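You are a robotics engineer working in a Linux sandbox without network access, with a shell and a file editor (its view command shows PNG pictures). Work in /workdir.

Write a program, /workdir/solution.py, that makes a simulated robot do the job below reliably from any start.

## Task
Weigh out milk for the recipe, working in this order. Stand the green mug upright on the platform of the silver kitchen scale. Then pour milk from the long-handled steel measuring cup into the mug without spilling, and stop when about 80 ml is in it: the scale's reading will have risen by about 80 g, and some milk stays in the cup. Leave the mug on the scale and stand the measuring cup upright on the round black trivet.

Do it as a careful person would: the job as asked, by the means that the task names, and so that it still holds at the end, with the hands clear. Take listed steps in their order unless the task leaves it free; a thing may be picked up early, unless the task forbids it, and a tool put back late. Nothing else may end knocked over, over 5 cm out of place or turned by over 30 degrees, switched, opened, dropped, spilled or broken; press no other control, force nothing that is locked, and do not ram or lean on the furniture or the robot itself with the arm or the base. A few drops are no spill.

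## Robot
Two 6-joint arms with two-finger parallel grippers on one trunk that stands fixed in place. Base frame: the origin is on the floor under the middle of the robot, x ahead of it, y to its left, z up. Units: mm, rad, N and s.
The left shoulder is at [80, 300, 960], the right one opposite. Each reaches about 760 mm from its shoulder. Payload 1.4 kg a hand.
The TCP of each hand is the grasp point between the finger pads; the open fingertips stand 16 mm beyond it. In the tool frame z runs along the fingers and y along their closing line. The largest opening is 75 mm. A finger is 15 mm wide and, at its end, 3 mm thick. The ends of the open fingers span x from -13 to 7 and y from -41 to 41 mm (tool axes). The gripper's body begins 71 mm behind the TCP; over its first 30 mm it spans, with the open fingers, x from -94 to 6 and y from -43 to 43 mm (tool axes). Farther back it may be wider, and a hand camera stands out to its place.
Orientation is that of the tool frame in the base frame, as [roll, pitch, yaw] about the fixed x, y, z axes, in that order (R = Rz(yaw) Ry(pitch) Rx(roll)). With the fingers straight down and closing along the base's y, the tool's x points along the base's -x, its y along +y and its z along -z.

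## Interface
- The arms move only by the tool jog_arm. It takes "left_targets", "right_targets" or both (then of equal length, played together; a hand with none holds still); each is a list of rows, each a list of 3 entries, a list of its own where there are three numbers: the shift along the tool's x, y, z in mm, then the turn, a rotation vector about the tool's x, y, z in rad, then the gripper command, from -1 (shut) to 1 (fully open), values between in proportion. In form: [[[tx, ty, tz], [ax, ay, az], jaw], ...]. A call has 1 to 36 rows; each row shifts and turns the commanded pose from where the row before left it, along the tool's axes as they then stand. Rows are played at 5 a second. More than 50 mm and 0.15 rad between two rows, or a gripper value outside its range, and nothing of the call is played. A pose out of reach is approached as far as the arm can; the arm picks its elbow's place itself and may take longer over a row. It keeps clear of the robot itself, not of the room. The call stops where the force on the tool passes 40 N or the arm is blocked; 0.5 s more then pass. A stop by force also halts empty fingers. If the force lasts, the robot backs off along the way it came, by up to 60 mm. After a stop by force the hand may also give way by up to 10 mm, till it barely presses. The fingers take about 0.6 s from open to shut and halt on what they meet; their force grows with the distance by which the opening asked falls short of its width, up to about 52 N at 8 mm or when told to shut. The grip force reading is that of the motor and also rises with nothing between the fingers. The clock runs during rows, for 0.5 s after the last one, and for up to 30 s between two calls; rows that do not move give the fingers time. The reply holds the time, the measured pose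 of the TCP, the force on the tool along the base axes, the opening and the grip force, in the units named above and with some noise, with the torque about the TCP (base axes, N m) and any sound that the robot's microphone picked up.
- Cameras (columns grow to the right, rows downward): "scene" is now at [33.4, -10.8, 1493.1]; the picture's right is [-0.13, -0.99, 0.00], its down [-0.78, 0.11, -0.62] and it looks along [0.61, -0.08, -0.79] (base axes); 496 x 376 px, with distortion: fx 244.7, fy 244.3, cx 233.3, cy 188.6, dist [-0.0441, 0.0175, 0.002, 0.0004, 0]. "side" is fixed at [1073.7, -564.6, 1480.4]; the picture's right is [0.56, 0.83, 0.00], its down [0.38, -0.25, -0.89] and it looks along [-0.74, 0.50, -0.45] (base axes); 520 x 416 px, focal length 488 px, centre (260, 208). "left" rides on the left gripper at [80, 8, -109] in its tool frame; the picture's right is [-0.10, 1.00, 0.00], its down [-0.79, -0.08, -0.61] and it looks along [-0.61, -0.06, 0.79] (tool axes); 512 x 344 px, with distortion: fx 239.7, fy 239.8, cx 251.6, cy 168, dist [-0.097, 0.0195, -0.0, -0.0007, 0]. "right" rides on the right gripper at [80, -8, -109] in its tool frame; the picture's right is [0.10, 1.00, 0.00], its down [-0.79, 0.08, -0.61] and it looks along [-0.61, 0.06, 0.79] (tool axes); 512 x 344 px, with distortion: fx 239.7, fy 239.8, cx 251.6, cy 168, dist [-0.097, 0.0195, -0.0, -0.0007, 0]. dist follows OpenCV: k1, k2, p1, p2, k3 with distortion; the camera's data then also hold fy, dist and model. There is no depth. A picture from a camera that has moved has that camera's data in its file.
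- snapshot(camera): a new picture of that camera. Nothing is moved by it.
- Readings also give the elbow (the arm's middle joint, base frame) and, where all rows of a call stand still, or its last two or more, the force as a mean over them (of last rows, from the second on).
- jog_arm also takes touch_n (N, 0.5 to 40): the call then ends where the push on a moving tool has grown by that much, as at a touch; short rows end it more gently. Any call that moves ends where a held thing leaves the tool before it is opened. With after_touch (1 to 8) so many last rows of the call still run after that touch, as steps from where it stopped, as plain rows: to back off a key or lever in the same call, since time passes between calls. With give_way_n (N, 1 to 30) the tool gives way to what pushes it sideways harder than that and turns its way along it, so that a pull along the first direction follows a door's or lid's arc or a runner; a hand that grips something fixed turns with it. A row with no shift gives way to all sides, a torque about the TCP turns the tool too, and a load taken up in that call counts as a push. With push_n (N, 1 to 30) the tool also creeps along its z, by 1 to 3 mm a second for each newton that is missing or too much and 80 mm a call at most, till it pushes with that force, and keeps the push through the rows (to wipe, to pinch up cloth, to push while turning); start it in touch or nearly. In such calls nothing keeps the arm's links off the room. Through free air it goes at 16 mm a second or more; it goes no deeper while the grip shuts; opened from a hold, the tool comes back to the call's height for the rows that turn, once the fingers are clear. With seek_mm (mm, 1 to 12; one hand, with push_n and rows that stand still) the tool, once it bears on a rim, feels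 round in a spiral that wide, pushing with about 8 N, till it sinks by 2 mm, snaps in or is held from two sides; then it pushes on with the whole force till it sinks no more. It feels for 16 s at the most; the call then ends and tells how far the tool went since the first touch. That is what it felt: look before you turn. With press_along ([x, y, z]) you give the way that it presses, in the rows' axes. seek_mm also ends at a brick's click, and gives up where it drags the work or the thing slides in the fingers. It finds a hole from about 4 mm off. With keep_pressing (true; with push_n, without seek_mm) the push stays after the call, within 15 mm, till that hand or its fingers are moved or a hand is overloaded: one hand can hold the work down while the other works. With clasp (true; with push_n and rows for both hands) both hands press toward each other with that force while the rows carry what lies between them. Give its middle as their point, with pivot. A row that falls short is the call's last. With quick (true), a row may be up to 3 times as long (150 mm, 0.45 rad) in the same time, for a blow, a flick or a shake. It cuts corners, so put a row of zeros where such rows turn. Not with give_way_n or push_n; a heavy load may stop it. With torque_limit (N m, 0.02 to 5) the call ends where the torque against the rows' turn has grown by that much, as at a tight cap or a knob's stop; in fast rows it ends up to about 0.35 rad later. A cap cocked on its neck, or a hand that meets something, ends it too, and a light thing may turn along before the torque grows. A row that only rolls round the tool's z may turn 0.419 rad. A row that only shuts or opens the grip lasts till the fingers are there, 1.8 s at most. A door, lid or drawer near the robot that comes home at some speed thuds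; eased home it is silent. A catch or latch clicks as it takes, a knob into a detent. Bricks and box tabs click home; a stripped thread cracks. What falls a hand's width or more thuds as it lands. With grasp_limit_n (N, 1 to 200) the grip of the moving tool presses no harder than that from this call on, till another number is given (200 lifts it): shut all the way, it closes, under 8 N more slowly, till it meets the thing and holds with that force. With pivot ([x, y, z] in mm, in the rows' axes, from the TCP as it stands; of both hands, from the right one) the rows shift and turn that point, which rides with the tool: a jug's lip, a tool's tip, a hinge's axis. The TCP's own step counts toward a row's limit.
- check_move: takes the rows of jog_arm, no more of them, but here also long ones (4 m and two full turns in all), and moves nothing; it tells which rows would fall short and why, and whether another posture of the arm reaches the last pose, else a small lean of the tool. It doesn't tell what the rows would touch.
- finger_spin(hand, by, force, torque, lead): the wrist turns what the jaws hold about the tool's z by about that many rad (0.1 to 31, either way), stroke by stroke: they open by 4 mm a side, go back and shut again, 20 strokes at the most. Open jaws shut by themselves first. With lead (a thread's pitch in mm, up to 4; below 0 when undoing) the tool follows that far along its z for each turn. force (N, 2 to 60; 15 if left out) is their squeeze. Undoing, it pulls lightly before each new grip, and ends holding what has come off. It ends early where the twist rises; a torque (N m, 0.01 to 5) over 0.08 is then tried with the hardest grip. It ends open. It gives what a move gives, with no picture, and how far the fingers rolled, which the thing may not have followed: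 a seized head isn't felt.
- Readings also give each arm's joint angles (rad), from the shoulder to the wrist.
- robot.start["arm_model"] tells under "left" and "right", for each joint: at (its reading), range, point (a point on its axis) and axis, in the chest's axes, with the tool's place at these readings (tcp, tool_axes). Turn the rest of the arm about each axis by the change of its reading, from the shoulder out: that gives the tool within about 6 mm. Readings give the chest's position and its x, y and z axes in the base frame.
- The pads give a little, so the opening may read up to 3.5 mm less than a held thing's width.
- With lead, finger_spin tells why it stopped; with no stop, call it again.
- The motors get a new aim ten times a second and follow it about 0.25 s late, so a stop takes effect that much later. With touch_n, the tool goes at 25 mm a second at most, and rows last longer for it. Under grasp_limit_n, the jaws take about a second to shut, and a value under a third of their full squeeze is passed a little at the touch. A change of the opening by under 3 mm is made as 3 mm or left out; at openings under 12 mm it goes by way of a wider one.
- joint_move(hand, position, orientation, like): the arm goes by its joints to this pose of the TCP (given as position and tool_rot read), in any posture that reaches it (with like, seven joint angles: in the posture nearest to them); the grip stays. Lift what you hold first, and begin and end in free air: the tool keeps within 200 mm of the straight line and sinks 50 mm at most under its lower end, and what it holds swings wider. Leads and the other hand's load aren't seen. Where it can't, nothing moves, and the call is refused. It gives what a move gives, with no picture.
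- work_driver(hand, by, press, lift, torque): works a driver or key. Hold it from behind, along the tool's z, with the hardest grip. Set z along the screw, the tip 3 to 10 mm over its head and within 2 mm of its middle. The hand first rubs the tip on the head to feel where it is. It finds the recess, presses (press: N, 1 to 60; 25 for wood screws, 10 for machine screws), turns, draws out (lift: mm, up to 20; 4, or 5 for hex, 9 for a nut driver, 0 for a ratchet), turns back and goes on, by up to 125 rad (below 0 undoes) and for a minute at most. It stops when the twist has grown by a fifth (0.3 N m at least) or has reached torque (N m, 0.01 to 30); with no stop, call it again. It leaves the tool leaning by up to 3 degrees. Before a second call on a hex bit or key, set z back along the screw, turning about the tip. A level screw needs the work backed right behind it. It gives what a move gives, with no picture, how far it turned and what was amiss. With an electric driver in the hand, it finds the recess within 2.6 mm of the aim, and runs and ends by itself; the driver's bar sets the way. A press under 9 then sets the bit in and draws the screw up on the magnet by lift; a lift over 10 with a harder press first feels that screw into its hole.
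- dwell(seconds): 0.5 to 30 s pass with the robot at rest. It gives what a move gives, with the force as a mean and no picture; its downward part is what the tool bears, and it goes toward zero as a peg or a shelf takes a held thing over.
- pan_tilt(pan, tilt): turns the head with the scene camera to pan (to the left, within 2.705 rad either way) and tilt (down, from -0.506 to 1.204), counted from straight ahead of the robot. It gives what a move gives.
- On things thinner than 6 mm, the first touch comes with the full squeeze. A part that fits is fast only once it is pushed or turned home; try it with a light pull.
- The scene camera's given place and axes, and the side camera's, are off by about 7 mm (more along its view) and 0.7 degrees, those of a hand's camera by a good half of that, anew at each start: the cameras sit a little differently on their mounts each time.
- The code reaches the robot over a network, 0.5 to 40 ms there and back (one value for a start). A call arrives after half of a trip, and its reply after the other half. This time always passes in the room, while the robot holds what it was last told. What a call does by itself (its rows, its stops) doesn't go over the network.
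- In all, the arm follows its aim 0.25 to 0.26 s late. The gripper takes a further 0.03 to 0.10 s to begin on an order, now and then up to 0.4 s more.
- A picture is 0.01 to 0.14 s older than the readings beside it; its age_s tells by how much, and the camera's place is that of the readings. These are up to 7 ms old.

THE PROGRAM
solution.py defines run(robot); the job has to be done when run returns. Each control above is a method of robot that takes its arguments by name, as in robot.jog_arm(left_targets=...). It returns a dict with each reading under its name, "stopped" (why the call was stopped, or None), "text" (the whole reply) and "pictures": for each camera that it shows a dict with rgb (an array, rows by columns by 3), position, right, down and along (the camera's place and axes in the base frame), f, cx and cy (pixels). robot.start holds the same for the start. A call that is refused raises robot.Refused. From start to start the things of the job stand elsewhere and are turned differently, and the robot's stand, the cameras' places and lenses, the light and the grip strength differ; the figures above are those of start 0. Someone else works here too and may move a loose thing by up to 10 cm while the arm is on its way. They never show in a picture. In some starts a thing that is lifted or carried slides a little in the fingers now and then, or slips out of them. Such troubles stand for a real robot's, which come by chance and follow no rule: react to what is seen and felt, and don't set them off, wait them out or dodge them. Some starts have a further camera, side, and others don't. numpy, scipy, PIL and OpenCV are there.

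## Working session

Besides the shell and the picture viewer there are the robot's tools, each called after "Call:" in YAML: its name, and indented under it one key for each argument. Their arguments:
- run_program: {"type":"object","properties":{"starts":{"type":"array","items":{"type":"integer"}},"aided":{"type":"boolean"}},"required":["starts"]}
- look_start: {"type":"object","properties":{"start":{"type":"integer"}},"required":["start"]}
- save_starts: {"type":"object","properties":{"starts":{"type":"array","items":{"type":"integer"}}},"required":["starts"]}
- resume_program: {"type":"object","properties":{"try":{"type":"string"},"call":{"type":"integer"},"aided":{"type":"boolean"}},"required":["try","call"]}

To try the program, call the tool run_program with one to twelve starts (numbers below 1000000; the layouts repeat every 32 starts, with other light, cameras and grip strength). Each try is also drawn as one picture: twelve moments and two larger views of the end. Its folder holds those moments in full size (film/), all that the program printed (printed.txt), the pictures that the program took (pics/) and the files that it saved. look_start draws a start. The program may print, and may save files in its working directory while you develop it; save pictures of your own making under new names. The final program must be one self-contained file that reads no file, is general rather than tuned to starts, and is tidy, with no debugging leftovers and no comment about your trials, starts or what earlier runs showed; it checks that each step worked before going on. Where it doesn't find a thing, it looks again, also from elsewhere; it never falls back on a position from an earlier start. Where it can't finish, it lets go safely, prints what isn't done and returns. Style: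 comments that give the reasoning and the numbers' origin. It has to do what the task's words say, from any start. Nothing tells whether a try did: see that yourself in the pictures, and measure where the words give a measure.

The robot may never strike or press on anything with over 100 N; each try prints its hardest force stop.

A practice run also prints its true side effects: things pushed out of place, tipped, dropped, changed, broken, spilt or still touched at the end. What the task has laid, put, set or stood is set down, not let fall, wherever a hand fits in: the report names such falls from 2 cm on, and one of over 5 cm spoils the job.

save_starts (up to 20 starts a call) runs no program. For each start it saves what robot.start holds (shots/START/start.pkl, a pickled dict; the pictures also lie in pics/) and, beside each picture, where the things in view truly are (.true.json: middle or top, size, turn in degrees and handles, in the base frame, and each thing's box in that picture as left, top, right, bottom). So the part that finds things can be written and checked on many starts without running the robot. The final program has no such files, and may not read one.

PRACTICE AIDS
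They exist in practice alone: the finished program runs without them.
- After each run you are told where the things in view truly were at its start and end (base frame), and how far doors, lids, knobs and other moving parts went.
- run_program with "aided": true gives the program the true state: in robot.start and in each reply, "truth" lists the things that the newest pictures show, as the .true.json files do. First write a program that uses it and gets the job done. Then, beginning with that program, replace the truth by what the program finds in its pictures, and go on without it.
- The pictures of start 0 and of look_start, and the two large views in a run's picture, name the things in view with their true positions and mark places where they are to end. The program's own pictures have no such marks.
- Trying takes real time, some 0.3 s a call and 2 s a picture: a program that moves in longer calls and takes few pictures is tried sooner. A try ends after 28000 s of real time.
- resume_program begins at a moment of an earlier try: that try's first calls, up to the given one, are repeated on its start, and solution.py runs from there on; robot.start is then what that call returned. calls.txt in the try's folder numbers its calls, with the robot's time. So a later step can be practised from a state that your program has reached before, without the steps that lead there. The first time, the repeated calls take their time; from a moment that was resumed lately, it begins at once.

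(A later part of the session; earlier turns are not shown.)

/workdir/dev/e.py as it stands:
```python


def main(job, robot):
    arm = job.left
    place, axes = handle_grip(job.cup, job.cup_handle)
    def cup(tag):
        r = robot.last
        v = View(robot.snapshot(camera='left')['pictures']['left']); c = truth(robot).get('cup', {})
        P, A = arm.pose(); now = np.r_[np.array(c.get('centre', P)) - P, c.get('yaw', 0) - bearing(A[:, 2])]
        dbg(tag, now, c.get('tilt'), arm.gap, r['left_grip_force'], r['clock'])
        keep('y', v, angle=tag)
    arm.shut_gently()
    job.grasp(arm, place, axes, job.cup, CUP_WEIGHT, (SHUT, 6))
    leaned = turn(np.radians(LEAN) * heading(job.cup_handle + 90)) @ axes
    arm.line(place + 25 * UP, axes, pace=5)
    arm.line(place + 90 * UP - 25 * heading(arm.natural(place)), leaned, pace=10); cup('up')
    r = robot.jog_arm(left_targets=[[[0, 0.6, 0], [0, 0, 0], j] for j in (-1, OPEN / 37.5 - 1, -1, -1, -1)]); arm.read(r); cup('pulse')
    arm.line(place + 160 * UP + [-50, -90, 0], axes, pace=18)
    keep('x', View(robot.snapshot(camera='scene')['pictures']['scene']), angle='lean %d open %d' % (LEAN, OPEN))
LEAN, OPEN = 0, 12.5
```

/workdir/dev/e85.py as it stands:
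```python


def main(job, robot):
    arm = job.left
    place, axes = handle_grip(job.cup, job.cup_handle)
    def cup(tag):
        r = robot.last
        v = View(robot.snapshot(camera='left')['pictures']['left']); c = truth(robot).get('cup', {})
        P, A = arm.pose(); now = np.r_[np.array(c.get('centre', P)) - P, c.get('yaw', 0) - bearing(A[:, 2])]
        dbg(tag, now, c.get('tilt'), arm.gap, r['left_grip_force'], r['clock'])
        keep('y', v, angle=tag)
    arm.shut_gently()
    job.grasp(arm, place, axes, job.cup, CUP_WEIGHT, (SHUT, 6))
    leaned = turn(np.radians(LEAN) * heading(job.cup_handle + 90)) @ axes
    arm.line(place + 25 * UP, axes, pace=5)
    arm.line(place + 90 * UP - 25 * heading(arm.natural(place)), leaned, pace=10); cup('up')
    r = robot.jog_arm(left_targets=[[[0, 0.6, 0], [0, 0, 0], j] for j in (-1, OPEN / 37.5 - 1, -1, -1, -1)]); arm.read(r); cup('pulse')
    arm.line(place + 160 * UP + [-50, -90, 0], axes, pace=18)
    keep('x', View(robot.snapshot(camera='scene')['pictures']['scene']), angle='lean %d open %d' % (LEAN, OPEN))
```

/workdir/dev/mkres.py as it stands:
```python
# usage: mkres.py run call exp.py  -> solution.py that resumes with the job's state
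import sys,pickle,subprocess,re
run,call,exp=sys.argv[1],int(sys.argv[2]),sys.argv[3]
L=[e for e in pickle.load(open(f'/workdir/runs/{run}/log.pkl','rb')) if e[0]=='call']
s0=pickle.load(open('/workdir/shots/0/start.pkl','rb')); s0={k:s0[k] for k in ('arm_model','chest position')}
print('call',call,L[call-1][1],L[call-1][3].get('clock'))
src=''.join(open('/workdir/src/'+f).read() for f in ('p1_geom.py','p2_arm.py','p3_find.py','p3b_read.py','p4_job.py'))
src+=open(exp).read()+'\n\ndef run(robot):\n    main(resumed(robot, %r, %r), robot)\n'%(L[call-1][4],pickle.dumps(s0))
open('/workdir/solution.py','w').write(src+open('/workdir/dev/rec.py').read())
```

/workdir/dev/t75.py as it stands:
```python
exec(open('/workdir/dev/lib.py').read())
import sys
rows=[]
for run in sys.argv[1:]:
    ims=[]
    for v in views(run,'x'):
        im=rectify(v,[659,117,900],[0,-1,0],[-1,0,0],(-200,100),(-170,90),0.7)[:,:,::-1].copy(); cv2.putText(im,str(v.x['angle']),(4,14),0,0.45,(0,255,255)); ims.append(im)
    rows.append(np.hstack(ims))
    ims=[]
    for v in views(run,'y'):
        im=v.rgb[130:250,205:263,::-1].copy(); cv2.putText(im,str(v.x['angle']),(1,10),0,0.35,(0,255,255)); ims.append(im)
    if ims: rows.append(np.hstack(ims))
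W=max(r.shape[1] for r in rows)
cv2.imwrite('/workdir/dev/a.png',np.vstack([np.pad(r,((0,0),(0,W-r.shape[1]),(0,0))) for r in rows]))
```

```bash
cd /workdir && cat src/p4_job.py
```

```text
# ---------------------------------------------------------------------------------------------------- The job

DOSE = 80  # g
STEPS = ("stand the mug on the scale", "pour the milk", "stand the measuring cup on the trivet")
ROUNDS = 12  # two do the job; the others allow for things that slip, fall over or are moved
MUG_WEIGHT, CUP_WEIGHT = 3.0, 2.5  # N: the mug by the scale, the filled cup by how far it bends the arm
# The mug goes a little toward the right front of the platform, which leaves the hand room at the cup's handle.
MUG_SPOT = PLATFORM + [-8, -10, 0]
# The cup's handle is taken near the bowl, for a short lever, by a hand that points 55 degrees to the left of the
# handle's bearing: so the hand's broad fin clears the bowl and its wrist the mug.
GRIP_REACH, GRIP_SKEW = 74.0, 55.0
# For the pour the hand points 35 degrees to the right of the line from its shoulder and tips the cup 110 degrees
# to the left of its fingers. That keeps the hand off the mug, and the cup in the other hand's sight.
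POUR_YAW, POUR_WAY = -35.0, 110.0
# Milk begins to run at 25 degrees or more, so the cup is aimed at 10; at 75 it is as good as empty.
AIM_TILT, MOST_TILT = 10.0, 75.0
FILLS = 4.0  # g of milk for each degree: somewhat over what a cup of this size gives, so as not to overshoot


def wall_grip(base, lean, yaw, tilt, side):
    """The pose that pinches the mug's wall on its left (side 1) or right (-1); the mug is wider than the hand opens.

    Yaw and tilt count in the mug's own axes.
    """
    slope = np.radians(tilt)
    depth = np.interp(tilt, [30, 70], [16, 7])  # a flatter finger cannot go as deep
    # The inner finger's tip ends 17 mm ahead of the TCP and its back crosses the rim's height behind it. That
    # stretch is centred on a chord of the mouth, whose inner radius is 35 mm; the TCP lies between chord and wall.
    half = ((depth + 7 * np.sin(slope)) * np.tan(slope) + 7 * np.cos(slope) + 17) / 2
    out = (np.sqrt(35 ** 2 - half ** 2) + MUG_RADIUS) / 2
    offset = (MUG_HEIGHT - depth) * UP + (half - 17) * heading(yaw) + side * out * heading(yaw + 90)
    return base + lean @ offset, lean @ tool(yaw, tilt, 0)


def handle_grip(base, handle):
    """The pose that clamps the cup's flat handle from above and below, 3 mm past its middle line."""
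    place = base + (CUP_HEIGHT - 1) * UP + GRIP_REACH * heading(handle) + 3 * heading(handle + GRIP_SKEW)
    return place, tool(handle + GRIP_SKEW, 90, 90)


class Job:
    """What is known of the things, and the steps. Places are as the head camera gives them; each hand's `error` is
    set so that its own camera agrees."""

    def __init__(self, robot):
        self.robot = robot
        self.left, self.right = Arm(robot, "left"), Arm(robot, "right")
        self.mug, self.mug_lean, self.mug_handle = None, None, None
        self.cup, self.cup_handle = None, None
        self.scale, self.scale_yaw, self.trivet = None, 0.0, None  # scale and trivet by the middle of their tops
        self.empty, self.poured, self.weighed = None, 0, False  # the reading before the pour, and its rise since
        self.mouth_to_scale = False  # which way a fallen mug is taken to lie

    # Finding things with the head camera

    def overviews(self):
        """Pictures of the counter, as long as more are asked for: ahead, to either side, then from both hands."""
        for pan, tilt in ((0.0, 0.8), (0.3, 0.7), (-0.3, 0.7)):
            self.robot.pan_tilt(pan=pan, tilt=tilt)
            view = View(self.robot.snapshot(camera="scene")["pictures"]["scene"])
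            twist = square_up(view, 3)  # four times the 0.7 degrees by which this camera is off
            if twist is not None:
                view.swing(turn(twist), view.place)
            keep("scene", view)
            yield view
        for arm in (self.right, self.left):
            yield arm.look()

    def on_scale(self, offset):
        return self.scale + turn(UP * np.radians(self.scale_yaw)) @ offset

    def over_scale(self, point, middle, half):
        """Whether a point is over this rectangle of the scale's top."""
        offset = (point - self.on_scale(middle)) @ turn(UP * np.radians(self.scale_yaw))
        return bool(np.all(np.abs(offset[:2]) <= half))

    def support(self, point):
        """The height of what a thing stands on at this point."""
        if self.over_scale(point, np.zeros(3), SCALE_HALF):
            return SCALE_TOP
        return TRIVET_TOP if apart(point, self.trivet) < TRIVET_RADIUS else COUNTER

    def stood(self, base, eye):
        """A thing was sought as if on the counter. If it could be on the scale or the trivet instead, it is there."""
        ray = base + 40 * UP - eye  # to about the middle of its outline
        higher = base + ray * (SCALE_TOP - COUNTER) / ray[2]
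        return higher if self.support(higher) > COUNTER else base

    # Each seeker tells whether the picture shows its thing. The quality needed lies between what the thing and
    # what the kitchen's clutter score, and is lower for a narrower search, which leaves less room for chance.

    def seek_mug(self, view):
        fit = find_mug(view)
        if quality_of(fit) < 0.65:
            fallen = fit_lying_mug(view, fit[0])
            dbg("  lying", fallen[0], 100 * fallen[1][:, 2], "%.2f" % fallen[2])
            if lies(fallen[1]) and quality_of(fallen) > max(0.7, quality_of(fit) + 0.2):
                fit = fallen
        dbg("  mug", fit[0], "%.2f" % fit[2])
        # A mug that leans on the scale's edge fits poorly, but well enough for a hand to look closer.
        if quality_of(fit) < 0.4:
            return False
        self.mug, self.mug_lean, self.mug_handle = fit[0], fit[1], mug_handle(view, fit[0])
        return True

    def seek_scale(self, view):
        candidates = [(find_scale(view), 0.48)]
        if self.scale is not None:
            # The mug hides part of it and is mirrored in it; a weak fit right where it was before is no chance.
            again = fit_scale(view, self.scale, self.scale_yaw, 21, 0)
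            candidates.append((again, 0.36 if apart(again[0], self.scale) < 8 else 0.48))
        fit = surest(candidates)
        if fit:
            self.scale, self.scale_yaw, _ = fit
        return bool(fit)

    def seek_trivet(self, view):
        candidates = [(find_trivet(view, WORKTOP), 0.63)]
        if self.trivet is not None:
            candidates.append((fit_trivet(view, at_height(self.trivet, COUNTER), 24, 0), 0.45))
        fit = surest(candidates)
        if fit:
            self.trivet = at_height(fit[0], TRIVET_TOP)
        return bool(fit)

    def seek_cup(self, view):
        candidates = [(find_cup(view, WORKTOP), 0.65)]
        if self.cup is not None:
            # Where it was, and as far around as someone may have moved it.
            candidates += [(find_cup(view, near(self.cup, reach)), need) for reach, need in ((36, 0.27), (130, 0.45))]
        fit = surest(candidates)
        if fit:
            self.cup, self.cup_handle, _ = fit
        return bool(fit)

    def survey(self):
        """Find all four things afresh."""
        seekers = {"mug": self.seek_mug, "scale": self.seek_scale, "trivet": self.seek_trivet,
                   "measuring cup": self.seek_cup}
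        eyes = {}
        for view in self.overviews():
            for name, seek in seekers.items():
                if name not in eyes and seek(view):
                    eyes[name] = view.place
                if "mug" in eyes:
                    view.hide(mug_points(self.mug, 0, self.mug_lean), 2)
            if len(eyes) == len(seekers):
                self.cup = self.stood(self.cup, eyes["measuring cup"])
                if not lies(self.mug_lean):
                    self.mug = self.stood(self.mug, eyes["mug"])
                return
        raise Trouble("cannot see the " + ", the ".join(name for name in seekers if name not in eyes))

    # Looking closer with a hand. `reach` is how far the thing may be from where it is expected: about 35 mm at the
    # first look, about 12 after it. If it is not within that, it has been moved, and the round begins again.

    def look(self, arm, most=10):
        """A hand's picture, squared up without the slanting edges of the other hand and the trivet's ribs."""
        other = self.left if arm is self.right else self.right
        return arm.look(other.bulk() + [self.trivet + ring(TRIVET_RADIUS + 10)], most)

    def peer(self, arm, point, back, up, swerve=0.0, least=25, gap=None):
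        """Bring the hand behind and above a point, as steep as its wrist allows, so that its camera sees it."""
        yaw = arm.natural(point) + swerve
        place = point - back * heading(yaw) + up * UP
        tilt = next((tilt for tilt in range(least, 70, 5) if arm.solve(place, tool(yaw, tilt, 0)) is not None), 70)
        arm.swing(place, tool(yaw, tilt, 0), gap)

    def sight_scale(self, arm, reach):
        """Set the arm right by the scale."""
        for search in (reach, 36):
            view = self.look(arm)
            view.hide(mug_points(self.mug, 12, self.mug_lean), 2)
            found, _, quality = fit_scale(view, self.scale, self.scale_yaw, search, min(search, 24))
            keep("scale", view, found=found)
            dbg("scale", arm.name[0], found - self.scale, "%.2f" % quality)
            if quality > 0.52:
                arm.learn(shift=self.scale - found)
                return
        raise Trouble("the %s hand does not see the scale" % arm.name)

    def sight_mug(self, arm, reach):
        """Take the mug's place from this hand's picture, and the hand's height from the mug. Gives mug_handle."""
        view = self.look(arm)
        base, lean, quality = fit_resting_mug(view, self.mug, self.mug_lean, reach)
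        keep("mug", view, found=base, lean=lean)
        dbg("mug", arm.name[0], base - self.mug, "lean %.0f %.2f" % (np.degrees(np.arccos(min(1, lean[2, 2]))), quality))
        if quality < 0.52:
            raise Trouble("the mug is not where it was")
        handle = mug_handle(view, base)
        if upright(lean):
            arm.learn(shift=(self.support(base) - base[2]) * UP)
            base = at_height(base, self.support(base))
        self.mug, self.mug_lean = base, lean
        return handle

    def sight_cup(self, reach):
        """Take the cup's place from the left hand's picture, and that hand's height from the cup."""
        view = self.look(self.left)
        base, _, quality = fit_cup(view, self.cup, reach, min(reach, 21))
        keep("cup", view, found=base)
        dbg("cup", base - self.cup, "%.2f" % quality)
        if quality < 0.47:
            raise Trouble("the measuring cup is not where it was")
        self.left.learn(shift=(self.cup[2] - base[2]) * UP)
        self.cup = at_height(base, self.cup[2])

    def anchor(self, view, reach):
        """Shift this picture's camera so that it shows the mug at its place on the scale. Gives the shift."""
        fit = fit_mug(view, self.mug, reach, reach)
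        if quality_of(fit) < 0.58:
            fit = max(fit, fit_mug(view, self.mug, 1.7 * reach, 1.7 * reach), key=quality_of)
        dbg("watch", fit[0] - self.mug, "%.2f" % fit[2]) if reach > 9 or fit[2] < 0.6 else None
        keep("watch", copy.deepcopy(view), found=fit[0]) if reach > 9 or fit[2] < 0.6 else None
        if quality_of(fit) < 0.48:
            raise Trouble("the mug is not where it was")
        view.place += self.mug - fit[0]
        return self.mug - fit[0]

    # Taking, letting go and getting out of the way

    def park(self, arm):
        """High and to the side: out of the head camera's sight of the counter and out of the other arm's way."""
        side = 1 if arm is self.left else -1
        arm.swing(np.array([280, 420 * side, 1150.0]), tool(15 * side, 40, 0))

    def withdraw(self, arm):
        place = arm.pose()[0]
        if place[2] < COUNTER:
            # A hand that hangs before the cupboards comes up away from their handles and the counter's edge.
            arm.shift([-25, 0, 45])
            arm.line(at_height(place, 1040) - [30, 0, 0], tool(0, 25, 0))
        else:
            arm.rise(1090 - place[2])  # from there on the fingers pass well over the mug on the scale
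        self.park(arm)

    def grasp(self, arm, place, axes, base, weight, widths):
        """Note what the shut fingers hold, and check that their opening lies between these widths."""
        arm.held, arm.source = axes.T @ (base - place), arm.reach(place, axes, arm.goal)
        arm.load = weight, arm.held
        if not widths[0] < arm.gap < widths[1]:
            raise Trouble("the %s hand has no proper hold" % arm.name)

    def release(self, arm):
        (gap, way_out), arm.way_out = arm.way_out, None
        arm.held, arm.load, arm.sagging = None, NO_LOAD, False
        arm.grip(gap)
        arm.shift(arm.pose(arm.goal)[1] @ way_out, pace=8)

    def clear_hands(self):
        """From any state to parked, empty hands; what is still held is set down where it was taken."""
        for arm in (self.left, self.right):
            if arm.held is not None and arm.gap > SHUT:
                place, axes = arm.pose(arm.source)
                height = max(arm.pose()[0][2], place[2] + 35)
                arm.shift(15 * UP, pace=8)
                arm.line(at_height(place, height), axes, pace=10)
                arm.set_down(place, axes)
            if arm.way_out is not None:
                self.release(arm)
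            self.withdraw(arm)
            arm.error = np.zeros(9)  # it was learnt for one place, and may be what went wrong

    # The mug

    def route_mug(self):
        """The arm for the mug and where it puts it: on the scale or, if no arm reaches both, first beside it."""
        beside = at_height(self.on_scale([-40, np.copysign(165, self.mug[1] - self.scale[1]), 0]), COUNTER)
        for spot in (self.on_scale(MUG_SPOT), beside):
            stretch = {arm: max(apart(arm.points[0], point) for point in (self.mug, spot))
                       for arm in (self.left, self.right)}
            arm = min(stretch, key=stretch.get)
            if stretch[arm] < 630:  # the reach of an arm whose hand slopes down
                break
        return arm, spot

    def plan_mug(self, arm, handle, spot):
        """The hand's yaw for taking and for putting, its tilt, and the side of the wall: away from the handle.

        A steep hand grips deepest and a straight wrist is surest. Above all, the mug's handle is to end up 40 mm
        clear of the cup's handle and of the hand that will take it.
        """
        def least_tilt(base, lean, yaw):
            above = base + 45 * UP + 8 * heading(yaw)
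            return next((tilt for tilt in range(40, 72, 3) if all(
                arm.solve(*wall_grip(above, lean, yaw, tilt, side)) is not None for side in (-1, 1))), np.inf)

        takes = {yaw: least_tilt(self.mug, self.mug_lean, yaw) for yaw in arm.natural(self.mug) + span(45, 15)}
        puts = {yaw: least_tilt(spot, np.eye(3), yaw) for yaw in arm.natural(spot) + span(30, 15)}
< truncated lines 292-396 >
....error.copy()
        arm.swing(*above)
        self.sight_mug(arm, 35)
        try:
            lean = self.pinch_mug(arm, *pinch)
        finally:
            self.mouth_to_scale ^= arm.gap < SHUT
        # Turning about its middle, the mug reaches 23 mm lower than it lies; it has to clear the scale too.
        arm.shift(55 * UP, pace=10)
        arm.error = wrist_straight
        arm.line(spot + 50 * UP - axes @ arm.held, axes, pace=12, pivot=mug_middle(arm.held, lean))
        self.stand_mug(arm, spot, axes, lean)

    # The scale's display

    def to_display(self, known=False):
        """Bring the right hand before the scale, where its camera sees the display, the mug and the cup above it.

        Its fingers are shut and rolled aside, so that they hide none of these and stay off the scale and its button.
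        """
        place, axes = self.on_scale(np.array([-162.0, -79, 48])), tool(self.scale_yaw + 40, 50, 105)
        self.right.swing(place + [-40, -50, 40], axes, gap=0)
        if not known:
            # From this low, the shadow under the scale's edge can pass for its display, so the mug is sought first.
            self.right.learn(shift=self.anchor(self.look(self.right), 35))
        self.right.line(place, axes)
        self.sight_scale(self.right, 12)

    def from_display(self):
        self.right.shift([-40, -50, 30])
        self.park(self.right)

    def weigh(self, view):
        """The scale's reading in this picture from the right hand, or else in a new one."""
        for _ in range(3):
            scores = read_display(view, self.scale, self.scale_yaw)
            if self.empty is not None:
                # Between two digits that match alike, the one is taken that goes with the reading before.
                expected = self.empty + self.poured
                scores[max(0, expected - 20):expected + DOSE] += 0.02
            keep("lcd", view, scale=self.scale, yaw=self.scale_yaw, angle=scores.argmax())
            dbg("read", scores.argmax(), "%.3f %.3f" % (scores.max(), scores.max() - np.sort(scores)[-2]))
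            if scores.max() > 0.8:  # legible digits match by 0.9 or more
                return int(scores.argmax())
            self.robot.dwell(seconds=0.5)
            view = self.right.glance()
        raise Trouble("the scale's display cannot be read")

    # The measuring cup

    def take_cup(self):
        """Lift the cup by its handle, higher than the mug. Gives the arm's error as it is at the cup."""
        arm = self.left
        # The held cup will block the camera, so the error over the mug is learnt first, in nearly the pouring pose.
        arm.glance()  # the fingers are still wide open, which shows best how the camera sits
        yaw = arm.natural(self.mug) + POUR_YAW + 10
        axes = tool(yaw, 70, 90)
        arm.swing(self.mug + 175 * UP - 75 * heading(yaw) - 10 * axes[:, 0], axes, gap=36)
        shift = self.anchor(self.look(arm), 35)
        arm.learn(shift=shift)
        at_mug = arm.error.copy()
        # Three looks on the way down to the level grip.
        yaw = self.cup_handle + GRIP_SKEW
        for back, up, pitch, aside, reach in ((70, 85, 30, 25, 33), (60, 45, 20, 15, 12), (55, 30, 15, 10, 9)):
            place, axes = handle_grip(self.cup, self.cup_handle)
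            arm.line(place - back * axes[:, 2] + up * UP + aside * axes[:, 0], tool(yaw, 90 - pitch, 90))
            self.sight_cup(reach)
        place, axes = handle_grip(self.cup, self.cup_handle)
        arm.way_out = 26, -45 * axes.T @ heading(self.cup_handle + 90)
        # The handle is only 32 mm above the scale, and the hand's rail reaches 44 mm below the TCP over the scale's
        # side. So the hand comes in nose down, with that end of the rail rolled up. It levels out as far as it can
        # before it shuts, and shuts slowly, since the fingers jerk the cup into their own plane.
        for back, up, pitch, roll, gap in ((48, 2, 7, -5, 36), (0, 2, 7, -5, 36), (0, 3, 2.5, -4, 24)):
            nosed = turn(np.radians(roll) * axes[:, 2]) @ tool(yaw, 90 - pitch, 90)
            arm.line(place - back * axes[:, 2] + up * UP, nosed, pace=6, gap=gap)
            arm.settle(1.5)
            dbg("at cup", arm.pose()[0] - place + back * axes[:, 2] - up * UP)
            if arm.lag() > 6:
                raise Trouble("the fingers have met something at the measuring cup")
        arm.shut_gently()
        dbg("shut", arm.gap, arm.pose()[0] - place)
        self.grasp(arm, place, axes, self.cup, CUP_WEIGHT, (SHUT, 6))
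        # Up till its base is 50 mm over the mug's rim, and a little nearer, where the arm sags less.
        arm.line(place + 25 * UP, axes, pace=5)
        above = at_height(place, SCALE_TOP + MUG_HEIGHT + CUP_HEIGHT + 50)
        arm.line(above - 60 * heading(arm.natural(place)), pace=10)
        dbg("lift", arm.gap, arm.pose()[0] - arm.pose(arm.goal)[0])
        if arm.gap < SHUT:
            raise Trouble("the measuring cup has slipped out")
        at_cup, arm.error = arm.error, at_mug
        return at_cup

    def tip(self, angle, high, pace=6.0):
        """Hold the cup over the mug at this tilt, with its heel (its base's lowest point) so high over the rim.

        The cup has no spout: some milk falls from the lip and some runs down the wall and drips from the heel. So
        the point midway between the two is kept over the mug's middle. It goes a little ahead at first, and back as
        the stream shoots farther.
        """
        arm = self.left
        yaw = arm.natural(self.mug) + POUR_YAW
        level, way = tool(yaw, 90, 90), heading(yaw + POUR_WAY)
        heel = arm.held + CUP_FOOT * level.T @ way
        axes = turn(np.cross(UP, way) * np.radians(angle)) @ level
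        width = CUP_HEIGHT * np.sin(np.radians(max(angle, 25)))
        ahead = np.interp(angle, [35, 50], [3, -1]) - width / 2
        arm.load = CUP_WEIGHT - self.poured / 100, arm.held
        arm.line(self.mug + ahead * way + (MUG_HEIGHT + high) * UP - axes @ heel, axes, pace=pace, pivot=heel, least=3)

    def spot_cup(self, view, mug_reach, reach):
        """In a picture of the right hand: how far the cup, as against the mug, lies from where the left arm takes
        it to be (None if it is not seen), and the line of sight to it, along which that is unsure."""
        self.anchor(view, mug_reach)
        place, axes = self.left.pose()
        for part in gripper_parts(self.left.gap):
            view.hide(place + part @ axes.T, 2)
        view.hide(mug_points(self.mug), 1)
        expected = place + axes @ self.left.held
        base, _, quality = fit_held_cup(view, expected, axes[:, [2, 0, 1]], reach)  # the cup's axis is the tool's y
        keep("spot", view, found=base, lean=axes[:, [2, 0, 1]], reach=reach, expected=expected, mug=self.mug, truth=truth(self.robot), way=way_of(self))
        dbg("spot", base - expected, "%.2f" % quality, true_heel(self))
        return (base - expected if quality > 0.4 else None), unit(base - view.place)

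    def aim(self):
        """Set the left arm right by two pictures of the cup over the mug, one from the side and one from the front."""
        arm, at_display = self.right, self.right.error.copy()
        # From the side, a level hand has its camera at about the height of the mug's rim. It gets there by a point
        # farther off and higher. Little but slanting edges shows from there, so they may turn it only a little.
        farther, side, axes = self.mug + [-45, -190, 130], self.mug + [-40, -140, 85], tool(60, 90, -90)
        self.from_display()
        arm.swing(farther, axes)
        arm.line(side, axes)
        sights = [self.spot_cup(self.look(arm, most=2), 30, 18)]
        arm.line(farther, axes)
        self.park(arm)
        arm.error = at_display
        self.to_display(known=True)
        sights.append(self.spot_cup(arm.view(), 15, 18))
        if any(miss is None for miss, _ in sights):
            raise Trouble("the measuring cup cannot be seen over the mug")
        # A picture is five times less sure along its line of sight than across it, so that way weighs 0.04.
        weights = [np.eye(3) - 0.96 * np.outer(ray, ray) for _, ray in sights]
        self.left.error[6:] += np.linalg.solve(sum(weights), sum(w @ miss for w, (miss, _) in zip(weights, sights)))

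    def trickle(self, angle):
        """Tip on step by step till the scale shows the dose or the cup needs a new aim, then tip back a little,
        which stops the milk at once. Gives the steepest tilt."""
        arm, strayed, trailing = self.left, np.zeros(3), 0.0
        try:
            self.tip(angle, 21)
            while angle < MOST_TILT:
                self.poured = self.weigh(self.right.glance()) - self.empty
                miss, ray = self.spot_cup(self.right.view(), 9, 12)
                if self.poured >= DOSE or miss is None:
                    break
                # Small misses across the line of sight are followed. The mug's mouth leaves the milk about 7 mm to
                # either side; after more than that, the cup may have slid along the line of sight as well.
                across = miss - (miss @ ray) * ray
                strayed += 0.7 * across
                arm.error[6:] += 0.7 * across
                if np.linalg.norm(across) > 7 or np.linalg.norm(strayed) > 14:
                    break
                # Steps of 3 degrees keep the stream slow; under 0.7 the wrist's friction would swallow them.
                angle += np.clip((DOSE - self.poured) / FILLS, 0.7, 3.0)
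                dbg("tip %.1f" % angle)
                # The heel comes down to 16 mm over the rim, allowing for how far the arm trails its goal.
                trailing = np.clip(0.6 * trailing + 0.4 * arm.lag(), -10, 10)
                self.tip(angle, np.interp(angle, [AIM_TILT, 25], [21, 16]) - trailing)
        finally:
            self.tip(angle - 10, 24)
        return angle

    def pour(self):
        arm = self.left
        # A first look while the cup is high enough to clear the mug whatever the arm's error.
        self.tip(0, 50, pace=12)
        self.look(arm)
        self.tip(AIM_TILT, 42)
        miss, _ = self.spot_cup(self.look(self.right), 15, 33)
        if miss is None:
            raise Trouble("the measuring cup cannot be seen over the mug")
        arm.error[6:] += miss
        angle = AIM_TILT
        for _ in range(4):
            self.tip(angle, 26)
            arm.settle()
            self.aim()
            steepest = self.trickle(angle)
            angle = max(AIM_TILT, steepest - 10)
            self.robot.dwell(seconds=2.0)  # the last drops land in the mug and the reading comes to rest
            self.poured = self.weigh(self.right.glance()) - self.empty
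            dbg("poured", self.poured)
            self.weighed = self.poured >= 0.95 * DOSE or steepest >= MOST_TILT
            if self.weighed:
                break
        self.tip(AIM_TILT, 26, pace=8)
        self.tip(0, 50, pace=8)

    def over_trivet(self, yaw, up):
        axes = tool(yaw, 90, 90)
        return self.trivet + up * UP - axes @ self.left.held, axes

    def plan_cup(self):
        """The first yaw at which the level hand can come down on the trivet and draw off the handle sideways."""
        arm = self.left
        for yaw in arm.natural(self.trivet) + np.arange(-10, 90, 5):
            place, axes = self.over_trivet(yaw, -15)
            away = place - 50 * heading(yaw + 90 - GRIP_SKEW)
            if all(arm.solve(point, axes, margin=0.06) is not None for point in (place, away, place + 160 * UP)):
                return yaw
        raise Trouble("the trivet is out of reach")

    def trivet_stays(self):
        """Whether the trivet is still under the cup, where the head cannot see it; if not, notes its new place."""
        self.peer(self.right, self.trivet, 250, 150, swerve=25, least=50)
        view = self.look(self.right)
        for part in self.left.bulk():
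            view.hide(part, 2)
        self.park(self.right)
        middle, _, quality = find_trivet(view, near(self.trivet, 130), rise=15)
        keep("trivet", view, found=middle, trivet=self.trivet)
        dbg("trivet", middle - self.trivet, "%.2f" % quality)
        if quality < 0.45:
            raise Trouble("the trivet is not where it was")
        # 35 mm is the right hand's own error here, and less than the 54 mm that the trivet leaves around the cup.
        if apart(middle, self.trivet) < 35:
            return True
        self.trivet = at_height(middle, TRIVET_TOP)
        return False

    def put_cup(self, error):
        """Stand the cup on the trivet; `error` is the arm's error low over the counter."""
        arm = self.left
        arm.rise(10)
        arm.error = error
        self.from_display()
        for _ in range(4):
            yaw = self.plan_cup()
            arm.line(*self.over_trivet(yaw, MUG_HEIGHT + 45), pace=15, pivot=arm.held)
            arm.line(*self.over_trivet(yaw, 80), pace=12)
            if self.trivet_stays():
                break
        else:
            raise Trouble("the trivet does not stay in place")
        arm.line(*self.over_trivet(yaw, 15), pace=10)
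        arm.set_down(*self.over_trivet(yaw, 0))
        self.cup = self.trivet.copy()
        self.release(arm)

    # The order of work

    def left_to_do(self):
        """The open steps by the last survey: mug and cup count only if all of their foot is on platform and trivet."""
        on_platform = not lies(self.mug_lean) and self.over_scale(self.mug, PLATFORM, PLATFORM_HALF - MUG_RADIUS)
        on_trivet = self.cup[2] > COUNTER and apart(self.cup, self.trivet) < TRIVET_RADIUS - CUP_RADIUS
        return [step for step, done in zip(STEPS, (on_platform, self.weighed, on_trivet)) if not done]

    def do(self, step):
        if step == STEPS[0] and lies(self.mug_lean):
            self.right_mug()
        elif step == STEPS[0]:
            self.move_mug()
        else:
            self.to_display()
            if self.empty is None:
                self.empty = self.weigh(self.right.glance())
            error = self.take_cup()
            if step == STEPS[1]:
                self.pour()
            self.put_cup(error)


def run(robot):
    job, steps = Job(robot), STEPS
    for rounds_left in range(ROUNDS, -1, -1):
        try:
            job.clear_hands()
            job.survey()
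            steps = job.left_to_do()
            dbg("TODO", [s[:14] for s in steps], robot.n)
            if not steps or not rounds_left:
                break
            job.do(steps[0])
        except Trouble as trouble:
            print("Letting go and looking again: %s." % trouble)
            dbg("TROUBLE", trouble, robot.n)
    for step in steps:
        print("Not done: %s." % step)
    if job.empty is not None:
        print("The scale's reading rose by %d g; %d g were asked." % (job.poured, DOSE))
```

```bash
cd /workdir && (cat dev/e85.py; echo; echo "LEAN, OPEN = 12, 12.5") > dev/e.py && python3 dev/mkres.py 042_start117 51 dev/e.py && cat runs/049_start117/dbg.txt
```

```text
call 51 jog_arm 97.0
up [  1.3  32.8 -23.1 -56.1] 0 2.2 51.0 105.1
pulse [  3.   42.3 -21.4 -57.1] 1 2.2 51.2 107.0
```

```bash
cd /workdir && cat src/p2_arm.py
```

```text
# ---------------------------------------------------------------------------------------------------- The arms

# The hand in tool axes, from its data and its outline in its own camera. A finger is a triangular fin, given as
# x, z and thickness at its corners; the rail on which the fingers slide, the wrist and the camera are boxes.
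FIN = np.array([[5, 16, 3], [-7, 16, 3], [-23, -9, 8], [-43, -28, 15], [-94, -47, 23], [-94, -62, 23],
                [10, -62, 23], [10, -47, 23]], float)
RAIL = grid([-94.0, 6.0], [-44.0, 44.0], [-83.0, -62.0])
WRIST = grid([-45.0, 45.0], [-45.0, 45.0], [-300.0, -62.0])
CAMERA = grid([0.0, 100.0], [-25.0, 25.0], [-135.0, -85.0])
# A finger's tip, back and inner edge as its camera sees them: corners, outward side and points per stretch.
FINGER_EDGES = ((np.array([[7, 0, 14.5], [7, 2.5, 14.5]]), [0, 0, 1], 4),
                (np.array([[7, 2.5, 14.5], [7, 7, -12], [7, 22, -50]]), [0, 1, 0], 12),
                (np.array([[-5.5, 0, 15.5], [-17.5, 0, 0], [-35, 0, -28]]), [0, -1, 0], 8))
SHUT = 0.8  # empty fingers read less than this; the thinnest thing held, the cup's handle, reads 2
NO_LOAD = 0.0, np.zeros(3)


class Trouble(Exception):
    """A step that could not be done."""


def gripper_parts(gap):
    parts = [RAIL]
    for side in (-1, 1):
        inner = np.c_[FIN[:, 0], np.full(len(FIN), side * gap / 2), FIN[:, 1]]
        parts.append(np.vstack([inner, inner + np.outer(FIN[:, 2], [0, side, 0])]))
    return parts


def fit_fingers(view, place, axes, gap):
    """Where the TCP is by the dark outline of the two fingers."""
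    edges = []
    for (corners, outward, count), side in itertools.product(FINGER_EDGES, (-1, 1)):
        for a, b in zip(corners, corners[1:]):
            edges += [np.array([point + [0, gap / 2, 0], outward, b - a]) * [1, side, 1] @ axes.T
                      for point in np.linspace(a, b, count + 2)[1:-1]]
    outline = Outline(-1.5 * shade(view), *np.swapaxes(edges, 0, 1))
    # The search covers three times the 4 mm by which a hand's camera is typically off.
    return fit_outlines(view, [outline], place, 13.5, 13.5, step=1.5, blurs=(2.0, 1.2, 0.8))


def stride(shift, twist):
    """The size of a step in mm; a turn counts as at 300 mm, near the ratio of a row's limits (50 mm, 0.15 rad)."""
    return max(np.linalg.norm(shift), 300 * np.linalg.norm(twist))


def eased(steps, least=1):
    """Fractions of a move along a half cosine, whose fastest step is 1/steps of the way."""
    count = max(least, int(np.ceil(np.pi / 2 * steps)))
    return (1 - np.cos(np.pi * np.arange(1, count + 1) / count)) / 2


class Arm:
    """One arm, steered in its true pose: its readings plus the errors that its camera has shown.

    Moves are planned in joint angles. `goal` is what the joints are to read; `told` is what they are told, which
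    lies beyond it by a `lead` against their friction and by their `bend` under the load.
    """

    REAL = [0, 1, 3, 4, 5, 6]  # the third of the seven readings has no joint and is always zero
    # From readings against commands: how far each joint stops short, how it hangs unloaded, and N mm per rad.
    FRICTION = np.radians([0.15, 0.45, 0.45, 0.4, 0.2, 0.3])
    SAG = np.radians([0.0, 0.1, 0.0, -0.1, 0.0, 0.0])
    STIFFNESS = 1000 * np.array([80.0, 70.0, 60.0, 12.0, 10.0, 10.0])
    # Variances of `error`, six joint offsets and a shift: together the stated 2 to 6 degrees and some millimetres.
    DOUBT = np.r_[np.radians([1.0, 1.0, 1.5, 2.0, 2.0, 2.0]), 6.0, 6.0, 6.0] ** 2
    LEVER = 200.0  # the hand's length, which weighs turns against shifts

    def __init__(self, robot, name):
        self.robot, self.name = robot, name
        model, chest = robot.start["arm_model"][name], np.array(robot.start["chest position"], float)
        self.at, self.limits, axes, points = (np.array(model[key], float)[self.REAL]
                                              for key in ("at", "range", "axis", "point"))
        self.axes, self.points = unit(axes), points + chest
        self.cross = np.cross(np.eye(3), self.axes[:, None])
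        self.tip = chest + model["tcp"], Rotation.from_matrix(np.transpose(model["tool_axes"])).as_matrix()
        self.error, self.jaw, self.sagging = np.zeros(9), 1.0, False
        # Of a held thing: its weight and where that acts, its base in tool axes, and the joint angles at which it
        # was taken. While the fingers are about a thing: the opening and the shift that free them.
        self.load, self.held, self.source, self.way_out = NO_LOAD, None, None, None
        self.read(robot.start)
        self.give_in()
        self.seat, self.seat_quality, self.picture = np.zeros(3), 0.6, robot.start.get("pictures", {}).get(name)
        if self.picture is not None:
            self.seat_camera()

    def read(self, reply):
        self.joints = np.array(reply[self.name + "_joint angles"], float)[self.REAL]
        self.gap = reply[self.name + "_finger_gap"]

    def give_in(self):
        """At the outset and after a stop, the commanded pose is the measured one."""
        self.goal, self.told, self.lead = self.joints.copy(), self.joints.copy(), -self.bend(self.joints)

    # The arm's model

    def chain(self, joints):
        """Place, axes and Jacobian of the tool for these joint angles."""
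        rotation, shift, axes, points = np.eye(3), np.zeros(3), [], []
        for angle, axis, point, cross in zip(joints - self.at, self.axes, self.points, self.cross):
            axes.append(rotation @ axis)
            points.append(rotation @ point + shift)
            rotation = rotation @ (np.eye(3) + np.sin(angle) * cross + (1 - np.cos(angle)) * cross @ cross)
            shift = points[-1] - rotation @ point
        place = rotation @ self.tip[0] + shift
        return place, rotation @ self.tip[1], np.c_[np.cross(axes, place - points), self.LEVER * np.array(axes)].T

    def bend(self, joints):
        """How far beyond these joint angles the springy joints have to be told to go, to bear the load."""
        weight, centre = self.load
        _, axes, jacobian = self.chain(joints)
        wrench = np.r_[weight * UP, np.cross(axes @ centre, weight * UP) / self.LEVER]
        return self.SAG + wrench @ jacobian / self.STIFFNESS

    def pose(self, joints=None):
        """The tool's true place and axes at these readings, or at the present ones."""
        place, axes, _ = self.chain((self.joints if joints is None else joints) + self.error[:6])
        return place + self.error[6:], axes

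    def lag(self):
        """How far the tool is above its goal."""
        return self.pose()[0][2] - self.pose(self.goal)[0][2]

    def natural(self, point):
        """The bearing of a point from the shoulder: the way that the hand points with a straight wrist."""
        return bearing(point - self.points[0])

    def bulk(self):
        """The hand and what it holds (a cylinder just larger than the cup), as corners of convex pieces."""
        place, axes = self.pose()
        parts = [place + part @ axes.T for part in gripper_parts(self.gap) + [WRIST, CAMERA]]
        if self.held is not None:
            parts.append(place + axes @ self.held + np.vstack([ring(42, 12), ring(42, 12) + 55 * UP]))
        return parts

    def miss(self, joints, place, axes):
        now, now_axes, jacobian = self.chain(joints + self.error[:6])
        return np.r_[place - now - self.error[6:], self.LEVER * turn_of(axes @ now_axes.T)], jacobian

    def bounds(self, margin):
        low, high = self.limits[:, 0] + margin, self.limits[:, 1] - margin
        low[2] = 0.4  # a straighter elbow has to turn ever faster for each millimetre more of reach
        return low, high

    def seed(self, place):
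        """A middling posture toward a place: elbow up and bent square, wrist straight."""
        return np.array([np.radians(self.natural(place)) * self.axes[0, 2], 0.3, 1.6, 0.3, 1.57, 0.0])

    def solve(self, place, axes, seed=None, margin=0.03):
        """Joint readings that bring the tool to this true pose, by damped Newton steps, or None."""
        joints = self.seed(place) if seed is None else seed
        for _ in range(40):
            miss, jacobian = self.miss(joints, place, axes)
            if np.linalg.norm(miss) < 0.1:
                return joints
            step = np.linalg.solve(jacobian.T @ jacobian + 25 * np.eye(6), jacobian.T @ miss)
            joints = np.clip(joints + step * min(1.0, 0.5 / np.abs(step).max()), *self.bounds(margin))
        return None

    def reach(self, place, axes, seed):
        """Like solve, but at a joint's limit the tool may be turned by up to 7 degrees from what was asked."""
        joints = self.solve(place, axes, seed, margin=0.015)
        if joints is None:
            weights = np.repeat([1.0, 0.05], 3)
            fit = least_squares(lambda q: weights * self.miss(q, place, axes)[0], np.clip(seed, *self.bounds(0.02)),
                                bounds=self.bounds(0.015))
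            dbg("slack", self.name, fit.fun)
            if np.linalg.norm(fit.fun) > weights[3] * self.LEVER * np.radians(7):
                raise Trouble("the %s arm cannot reach %s" % (self.name, np.round(place)))
            joints = fit.x
        return joints

    # Commands

    def order(self, control, **arguments):
        """Call one of the robot's controls. Gives why it stopped or was refused, else None."""
        try:
            reply = control(**arguments)
        except self.robot.Refused as refusal:
            return str(refusal)
        self.read(reply)
        return reply["stopped"] or ("out of reach" if "out of reach" in reply["text"] else None)

    def hop(self, joints):
        """One step by joint_move, which does not mind the arm hanging below its command."""
        self.told, (place, axes, _) = joints, self.chain(joints)
        return self.order(self.robot.joint_move, hand=self.name, position=place.tolist(),
                          orientation=Rotation.from_matrix(axes).as_euler("xyz").tolist(),
                          like=np.insert(joints, 2, 0.0).tolist())

    def jog(self, steps):
        """One call of jog_arm through these pairs of joint command and gripper command."""
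        rows, (place, axes, _) = [], self.chain(self.told)
        for joints, jaw in steps:
            ahead, ahead_axes, _ = self.chain(joints)
            rows.append([(axes.T @ (ahead - place)).tolist(), turn_of(axes.T @ ahead_axes).tolist(), jaw])
            place, axes = ahead, ahead_axes
        self.told, self.jaw = steps[-1]
        stop = self.order(self.robot.jog_arm, **{self.name + "_targets": rows})
        if stop and "blocked" in stop:
            # Loaded and far out, the arm hangs so far below its command that it counts as blocked, and the stop
            # would let it sink again. If it is within a row of where its load explains, the command is restored.
            borne = self.chain(self.told - self.bend(self.told))[0]
            dbg("sag", self.chain(self.joints)[0] - borne)
            if np.linalg.norm(self.chain(self.joints)[0] - borne) < 35:
                self.sagging = True
                return self.hop(self.told)
        return stop

    def send(self, commands, gap=None):
        """Play these joint commands, a row each, while the opening changes evenly to `gap`."""
        now = 37.5 * (self.jaw + 1)  # the gripper command runs from -1 to 1 over 75 mm
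        gaps = np.linspace(now, now if gap is None else gap, len(commands) + 1)[1:]
        steps, strides, last = [], [], self.told
        for joints, opening in zip(commands, gaps):
            joints = np.clip(joints + self.bend(joints), *(self.limits + [0.005, -0.005]).T)
            step = self.chain(joints)[2] @ (joints - last)
            strides.append(stride(step[:3], step[3:] / self.LEVER))
            parts = 1 + int(strides[-1] / 42)  # safely under a row's limits
            jaw = -1.0 if opening < 12 else float(opening / 37.5 - 1)  # the fingers make no fine steps under 12 mm
            steps += [(between, jaw) for between in np.linspace(last, joints, parts + 1)[1:]]
            last = joints
        # A hop halts after its step, so only short steps are gentle enough to be made that way.
        if self.sagging and gap is None and max(strides) < 11:
            stops = (self.hop(joints) for joints, _ in steps)
        else:
            stops = (self.jog(steps[first:first + 36]) for first in range(0, len(steps), 36))
        for stop in filter(None, stops):
            self.give_in()
            raise Trouble("the %s arm was stopped: %s" % (self.name, stop))

    # Moves

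    def follow(self, path, gap=None):
        """Along these joint readings; each joint that really moves (by 0.004 rad) is led by its friction."""
        commands, mark = [], self.joints.copy()
        for joints in path:
            moving = np.abs(joints - mark) > 0.004
            self.lead = np.where(moving, self.FRICTION * np.sign(joints - mark), self.lead)
            mark = np.where(moving, joints, mark)
            commands.append(joints + self.lead)
        self.goal = path[-1]
        self.send(commands, gap)

    def line(self, place, axes=None, pace=20.0, pivot=np.zeros(3), least=1, gap=None):
        """To a pose, with the tool's point `pivot` on a straight line; `pace` is the longest step in mm a row."""
        start, start_axes = self.pose(self.goal)
        axes = start_axes if axes is None else axes
        twist = turn_of(axes @ start_axes.T)
        a, b = start + start_axes @ pivot, place + axes @ pivot
        path = [self.goal]
        for part in eased(stride(place - start, twist) / pace, least):
            now = turn(twist * part) @ start_axes
            path.append(self.reach(a + (b - a) * part - now @ pivot, now, path[-1]))
        self.follow(path[1:], gap)

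    def shift(self, vector, pace=20.0):
        self.line(self.pose(self.goal)[0] + vector, pace=pace)

    def swing(self, place, axes, gap=None):
        """To a pose through free air, all joints in step, at about two thirds of a row's limits."""
        change = self.reach(place, axes, self.seed(place)) - self.goal
        speeds = [self.chain(self.goal + change * part)[2] @ change for part in np.linspace(0, 1, 7)]
        rows = max(max(np.linalg.norm(v[:3]) / 32, np.linalg.norm(v[3:]) / self.LEVER / 0.11) for v in speeds)
        self.follow([self.goal + change * part for part in eased(rows)], gap)

    def rise(self, height):
        """Up by the shoulder joint alone, which works also at the edge of the reach."""
        if height > 0:
            change = np.eye(6)[1] * height / self.chain(self.goal)[2][2, 1]
            self.follow([self.goal + change * part for part in eased(height / 12)])

    def settle(self, within=2.0):
        """Nudge the joints that friction holds short of their goal.

        Each nudge is 60 % of what is missing, since a joint jumps as it breaks loose. The lead stays under
        0.03 rad, so that the hand presses only a few newtons on anything in its way.
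        """
        for _ in range(5):
            miss = self.goal - self.joints
            off = self.chain(self.joints)[2] @ miss
            if np.linalg.norm(off[:3]) < within and np.linalg.norm(off[3:]) < 1.5 * within:
                break
            way = np.where(np.abs(miss) > 0.0015, np.sign(miss), 0.0)
            further = way * np.maximum(way * self.lead + 0.6 * np.abs(miss), 0.5 * self.FRICTION)
            self.lead = np.clip(np.where(way == 0, self.lead, further), -0.03, 0.03)
            self.send([self.goal + self.lead])

    def set_down(self, place, axes):
        """Lower the held thing till something bears it.

        Friction drowns the force reading. But once the command stops allowing for the load, a thing that still
        hangs pulls the tool below its goal, while one that stands keeps it above.
        """
        self.line(place + 2 * UP, axes, pace=5)
        dbg("low", self.pose()[0] - place)
        self.load, self.sagging = NO_LOAD, False
        for depth in range(5, 45, 6):
            self.line(place - depth * UP, axes, pace=4)
            dbg("down", depth, self.pose()[0] - place)
            if self.lag() > 3:
                self.line(self.pose()[0])  # no push is left to jolt the thing as the fingers open
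                return
        raise Trouble("nothing bears what the %s hand sets down" % self.name)

    def grip(self, gap):
        """Move the fingers alone, in a second: they need 0.6 s and may begin 0.4 s late."""
        self.send([self.goal + self.lead] * 5, gap)

    def shut_gently(self):
        """Shut under a force limit, which slows the fingers down, and only then lift the limit."""
        self.jaw, still = -1.0, {self.name + "_targets": [[[0, 0, 0], [0, 0, 0], -1]] * 4}
        for limit in (42, 200):
            self.order(self.robot.jog_arm, grasp_limit_n=limit, **still)

    # The hand's camera

    def learn(self, twist=np.zeros(3), shift=None):
        """Take in that the tool truly lies turned and shifted by so much from where it was thought to be.

        The miss is shared out over the joints by how doubtful each is, so that it carries over to other postures.
        """
        jacobian = np.c_[self.chain(self.joints + self.error[:6])[2], np.eye(6, 3)]
        miss = np.r_[np.zeros(3) if shift is None else shift, self.LEVER * twist]
        if shift is None:
            jacobian, miss = jacobian[3:], miss[3:]
        gain = self.DOUBT[:, None] * jacobian.T
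        self.error += gain @ np.linalg.solve(jacobian @ gain + 0.05 * np.eye(len(miss)), miss)

    def seat_camera(self):
        """How the camera sits on its mount, from the open fingers in its picture. The best fit so far counts."""
        if self.gap > 30 and self.seat_quality < 0.9:
            place, axes, _ = self.chain(self.joints)
            found, _, quality = fit_fingers(View(self.picture), place, axes, self.gap)
            dbg("seat", self.name[0], axes.T @ (place - found), "%.2f" % quality)
            if quality > self.seat_quality:
                self.seat, self.seat_quality = axes.T @ (place - found), quality

    def view(self):
        """The last picture, with the camera in its true pose and the gripper hidden."""
        view = View(self.picture)
        (read, read_axes, _), (place, axes) = self.chain(self.joints), self.pose()
        view.swing(axes @ read_axes.T, read)
        view.place += place - read + axes @ self.seat
        for part in gripper_parts(self.gap):
            view.hide(place + part @ axes.T, 8)
        return view

    def glance(self):
        """A new picture."""
        self.picture = self.robot.snapshot(camera=self.name)["pictures"][self.name]
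        self.seat_camera()
        return self.view()

    def look(self, avoid=(), most=10):
        """A new picture, whose straight edges (but not those of the hulls in `avoid`) set the arm's turn right.

        The hand is mostly up to 6 degrees off; the 10 leave room for the camera's mount and an unlucky posture.
        """
        view = self.glance()
        for points in avoid:
            view.hide(points, 10)
        twist = square_up(view, most)
        if twist is not None:
            self.learn(twist=twist)
        return self.view()
```

Call:
resume_program:
  try: "042_start117"
  call: 51
  aided: true

```text
start 117: the program ran to its end; ended at 110 s after 9 calls; force stops 0; side effects: spilled 19 ml or g; cup is still touched; something was spilt; picture: runs/050_start117/film.png
truly, at the start (base frame, mm): mug middle [504.0, -340.0, 947.0], turned 100.0 degrees; kitchen scale pan top [588.0, -50.0, 918.0], turned -90.0 degrees; measuring cup middle [659.0, 73.0, 926.0], turned -90.0 degrees; trivet top [468.0, 218.0, 918.0], turned 90.0 degrees; trivet middle [468.0, 218.0, 909.0], turned 90.0 degrees; crumb tub middle [722.0, 375.0, 926.0], turned -73.0 degrees; kitchen scale tare button middle [484.0, -105.0, 919.0], slid to -0.0 (shut 0.0, open 2.0)
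truly, at the end (base frame, mm): mug middle [571.0, -48.0, 965.0], turned 148.0 degrees; kitchen scale pan top [588.0, -50.0, 918.0], turned -90.0 degrees; measuring cup middle [612.0, -16.0, 1101.0], turned -93.0 degrees; kitchen scale tare button middle [484.0, -105.0, 919.0], slid to -0.0 (shut 0.0, open 2.0); kitchen scale middle [570.0, -50.0, 909.0], turned -90.0 degrees; top right drawer unit drawer middle [559.0, -200.0, 781.0], slid to 0.0 (shut 0.0, open 475.0); trivet middle [468.0, 218.0, 909.0], turned 90.0 degrees; lid middle [970.0, -40.0, 1054.0], turned -80.0 degrees; second right drawer unit drawer middle [559.0, -200.0, 637.0], slid to 0.0 (shut 0.0, open 475.0); herb jar lid middle [834.0, 243.0, 1028.0], turned 11.0 degrees; jar of pasta sauce middle [970.0, -40.0, 979.0], turned -80.0 degrees; herb jar middle [834.0, 243.0, 967.0], turned 11.0 degrees; breadcrumb canister lid middle [1000.0, 70.0, 1019.0], turned -100.0 degrees; breadcrumb canister middle [1000.0, 70.0, 960.0], turned -100.0 degrees
truly, parts that move: kitchen scale tare button slides from 0 (shut) to 2 (open) mm: -0 at the start, -0 to -0 on the way, -0 at the end; top right drawer unit drawer slides from 0 (shut) to 475 (open) mm: 0 at the start, 0 to 0 on the way, 0 at the end; second right drawer unit drawer slides from 0 (shut) to 475 (open) mm: 0 at the start, 0 to 0 on the way, 0 at the end
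```

```bash
cd /workdir && cat runs/050_start117/dbg.txt && python3 dev/t75.py 049_start117 050_start117 && python3 -c "
import cv2
a=cv2.imread('dev/a.png'); cv2.imwrite('dev/a.png',cv2.resize(a,None,fx=1.5,fy=1.5))"
```

```text
up [  1.3  38.3 -16.4 -56.8] 12 2.2 51.0 105.1
pulse [  4.1  41.1 -14.8 -58.7] 13 2.2 51.2 107.1
```

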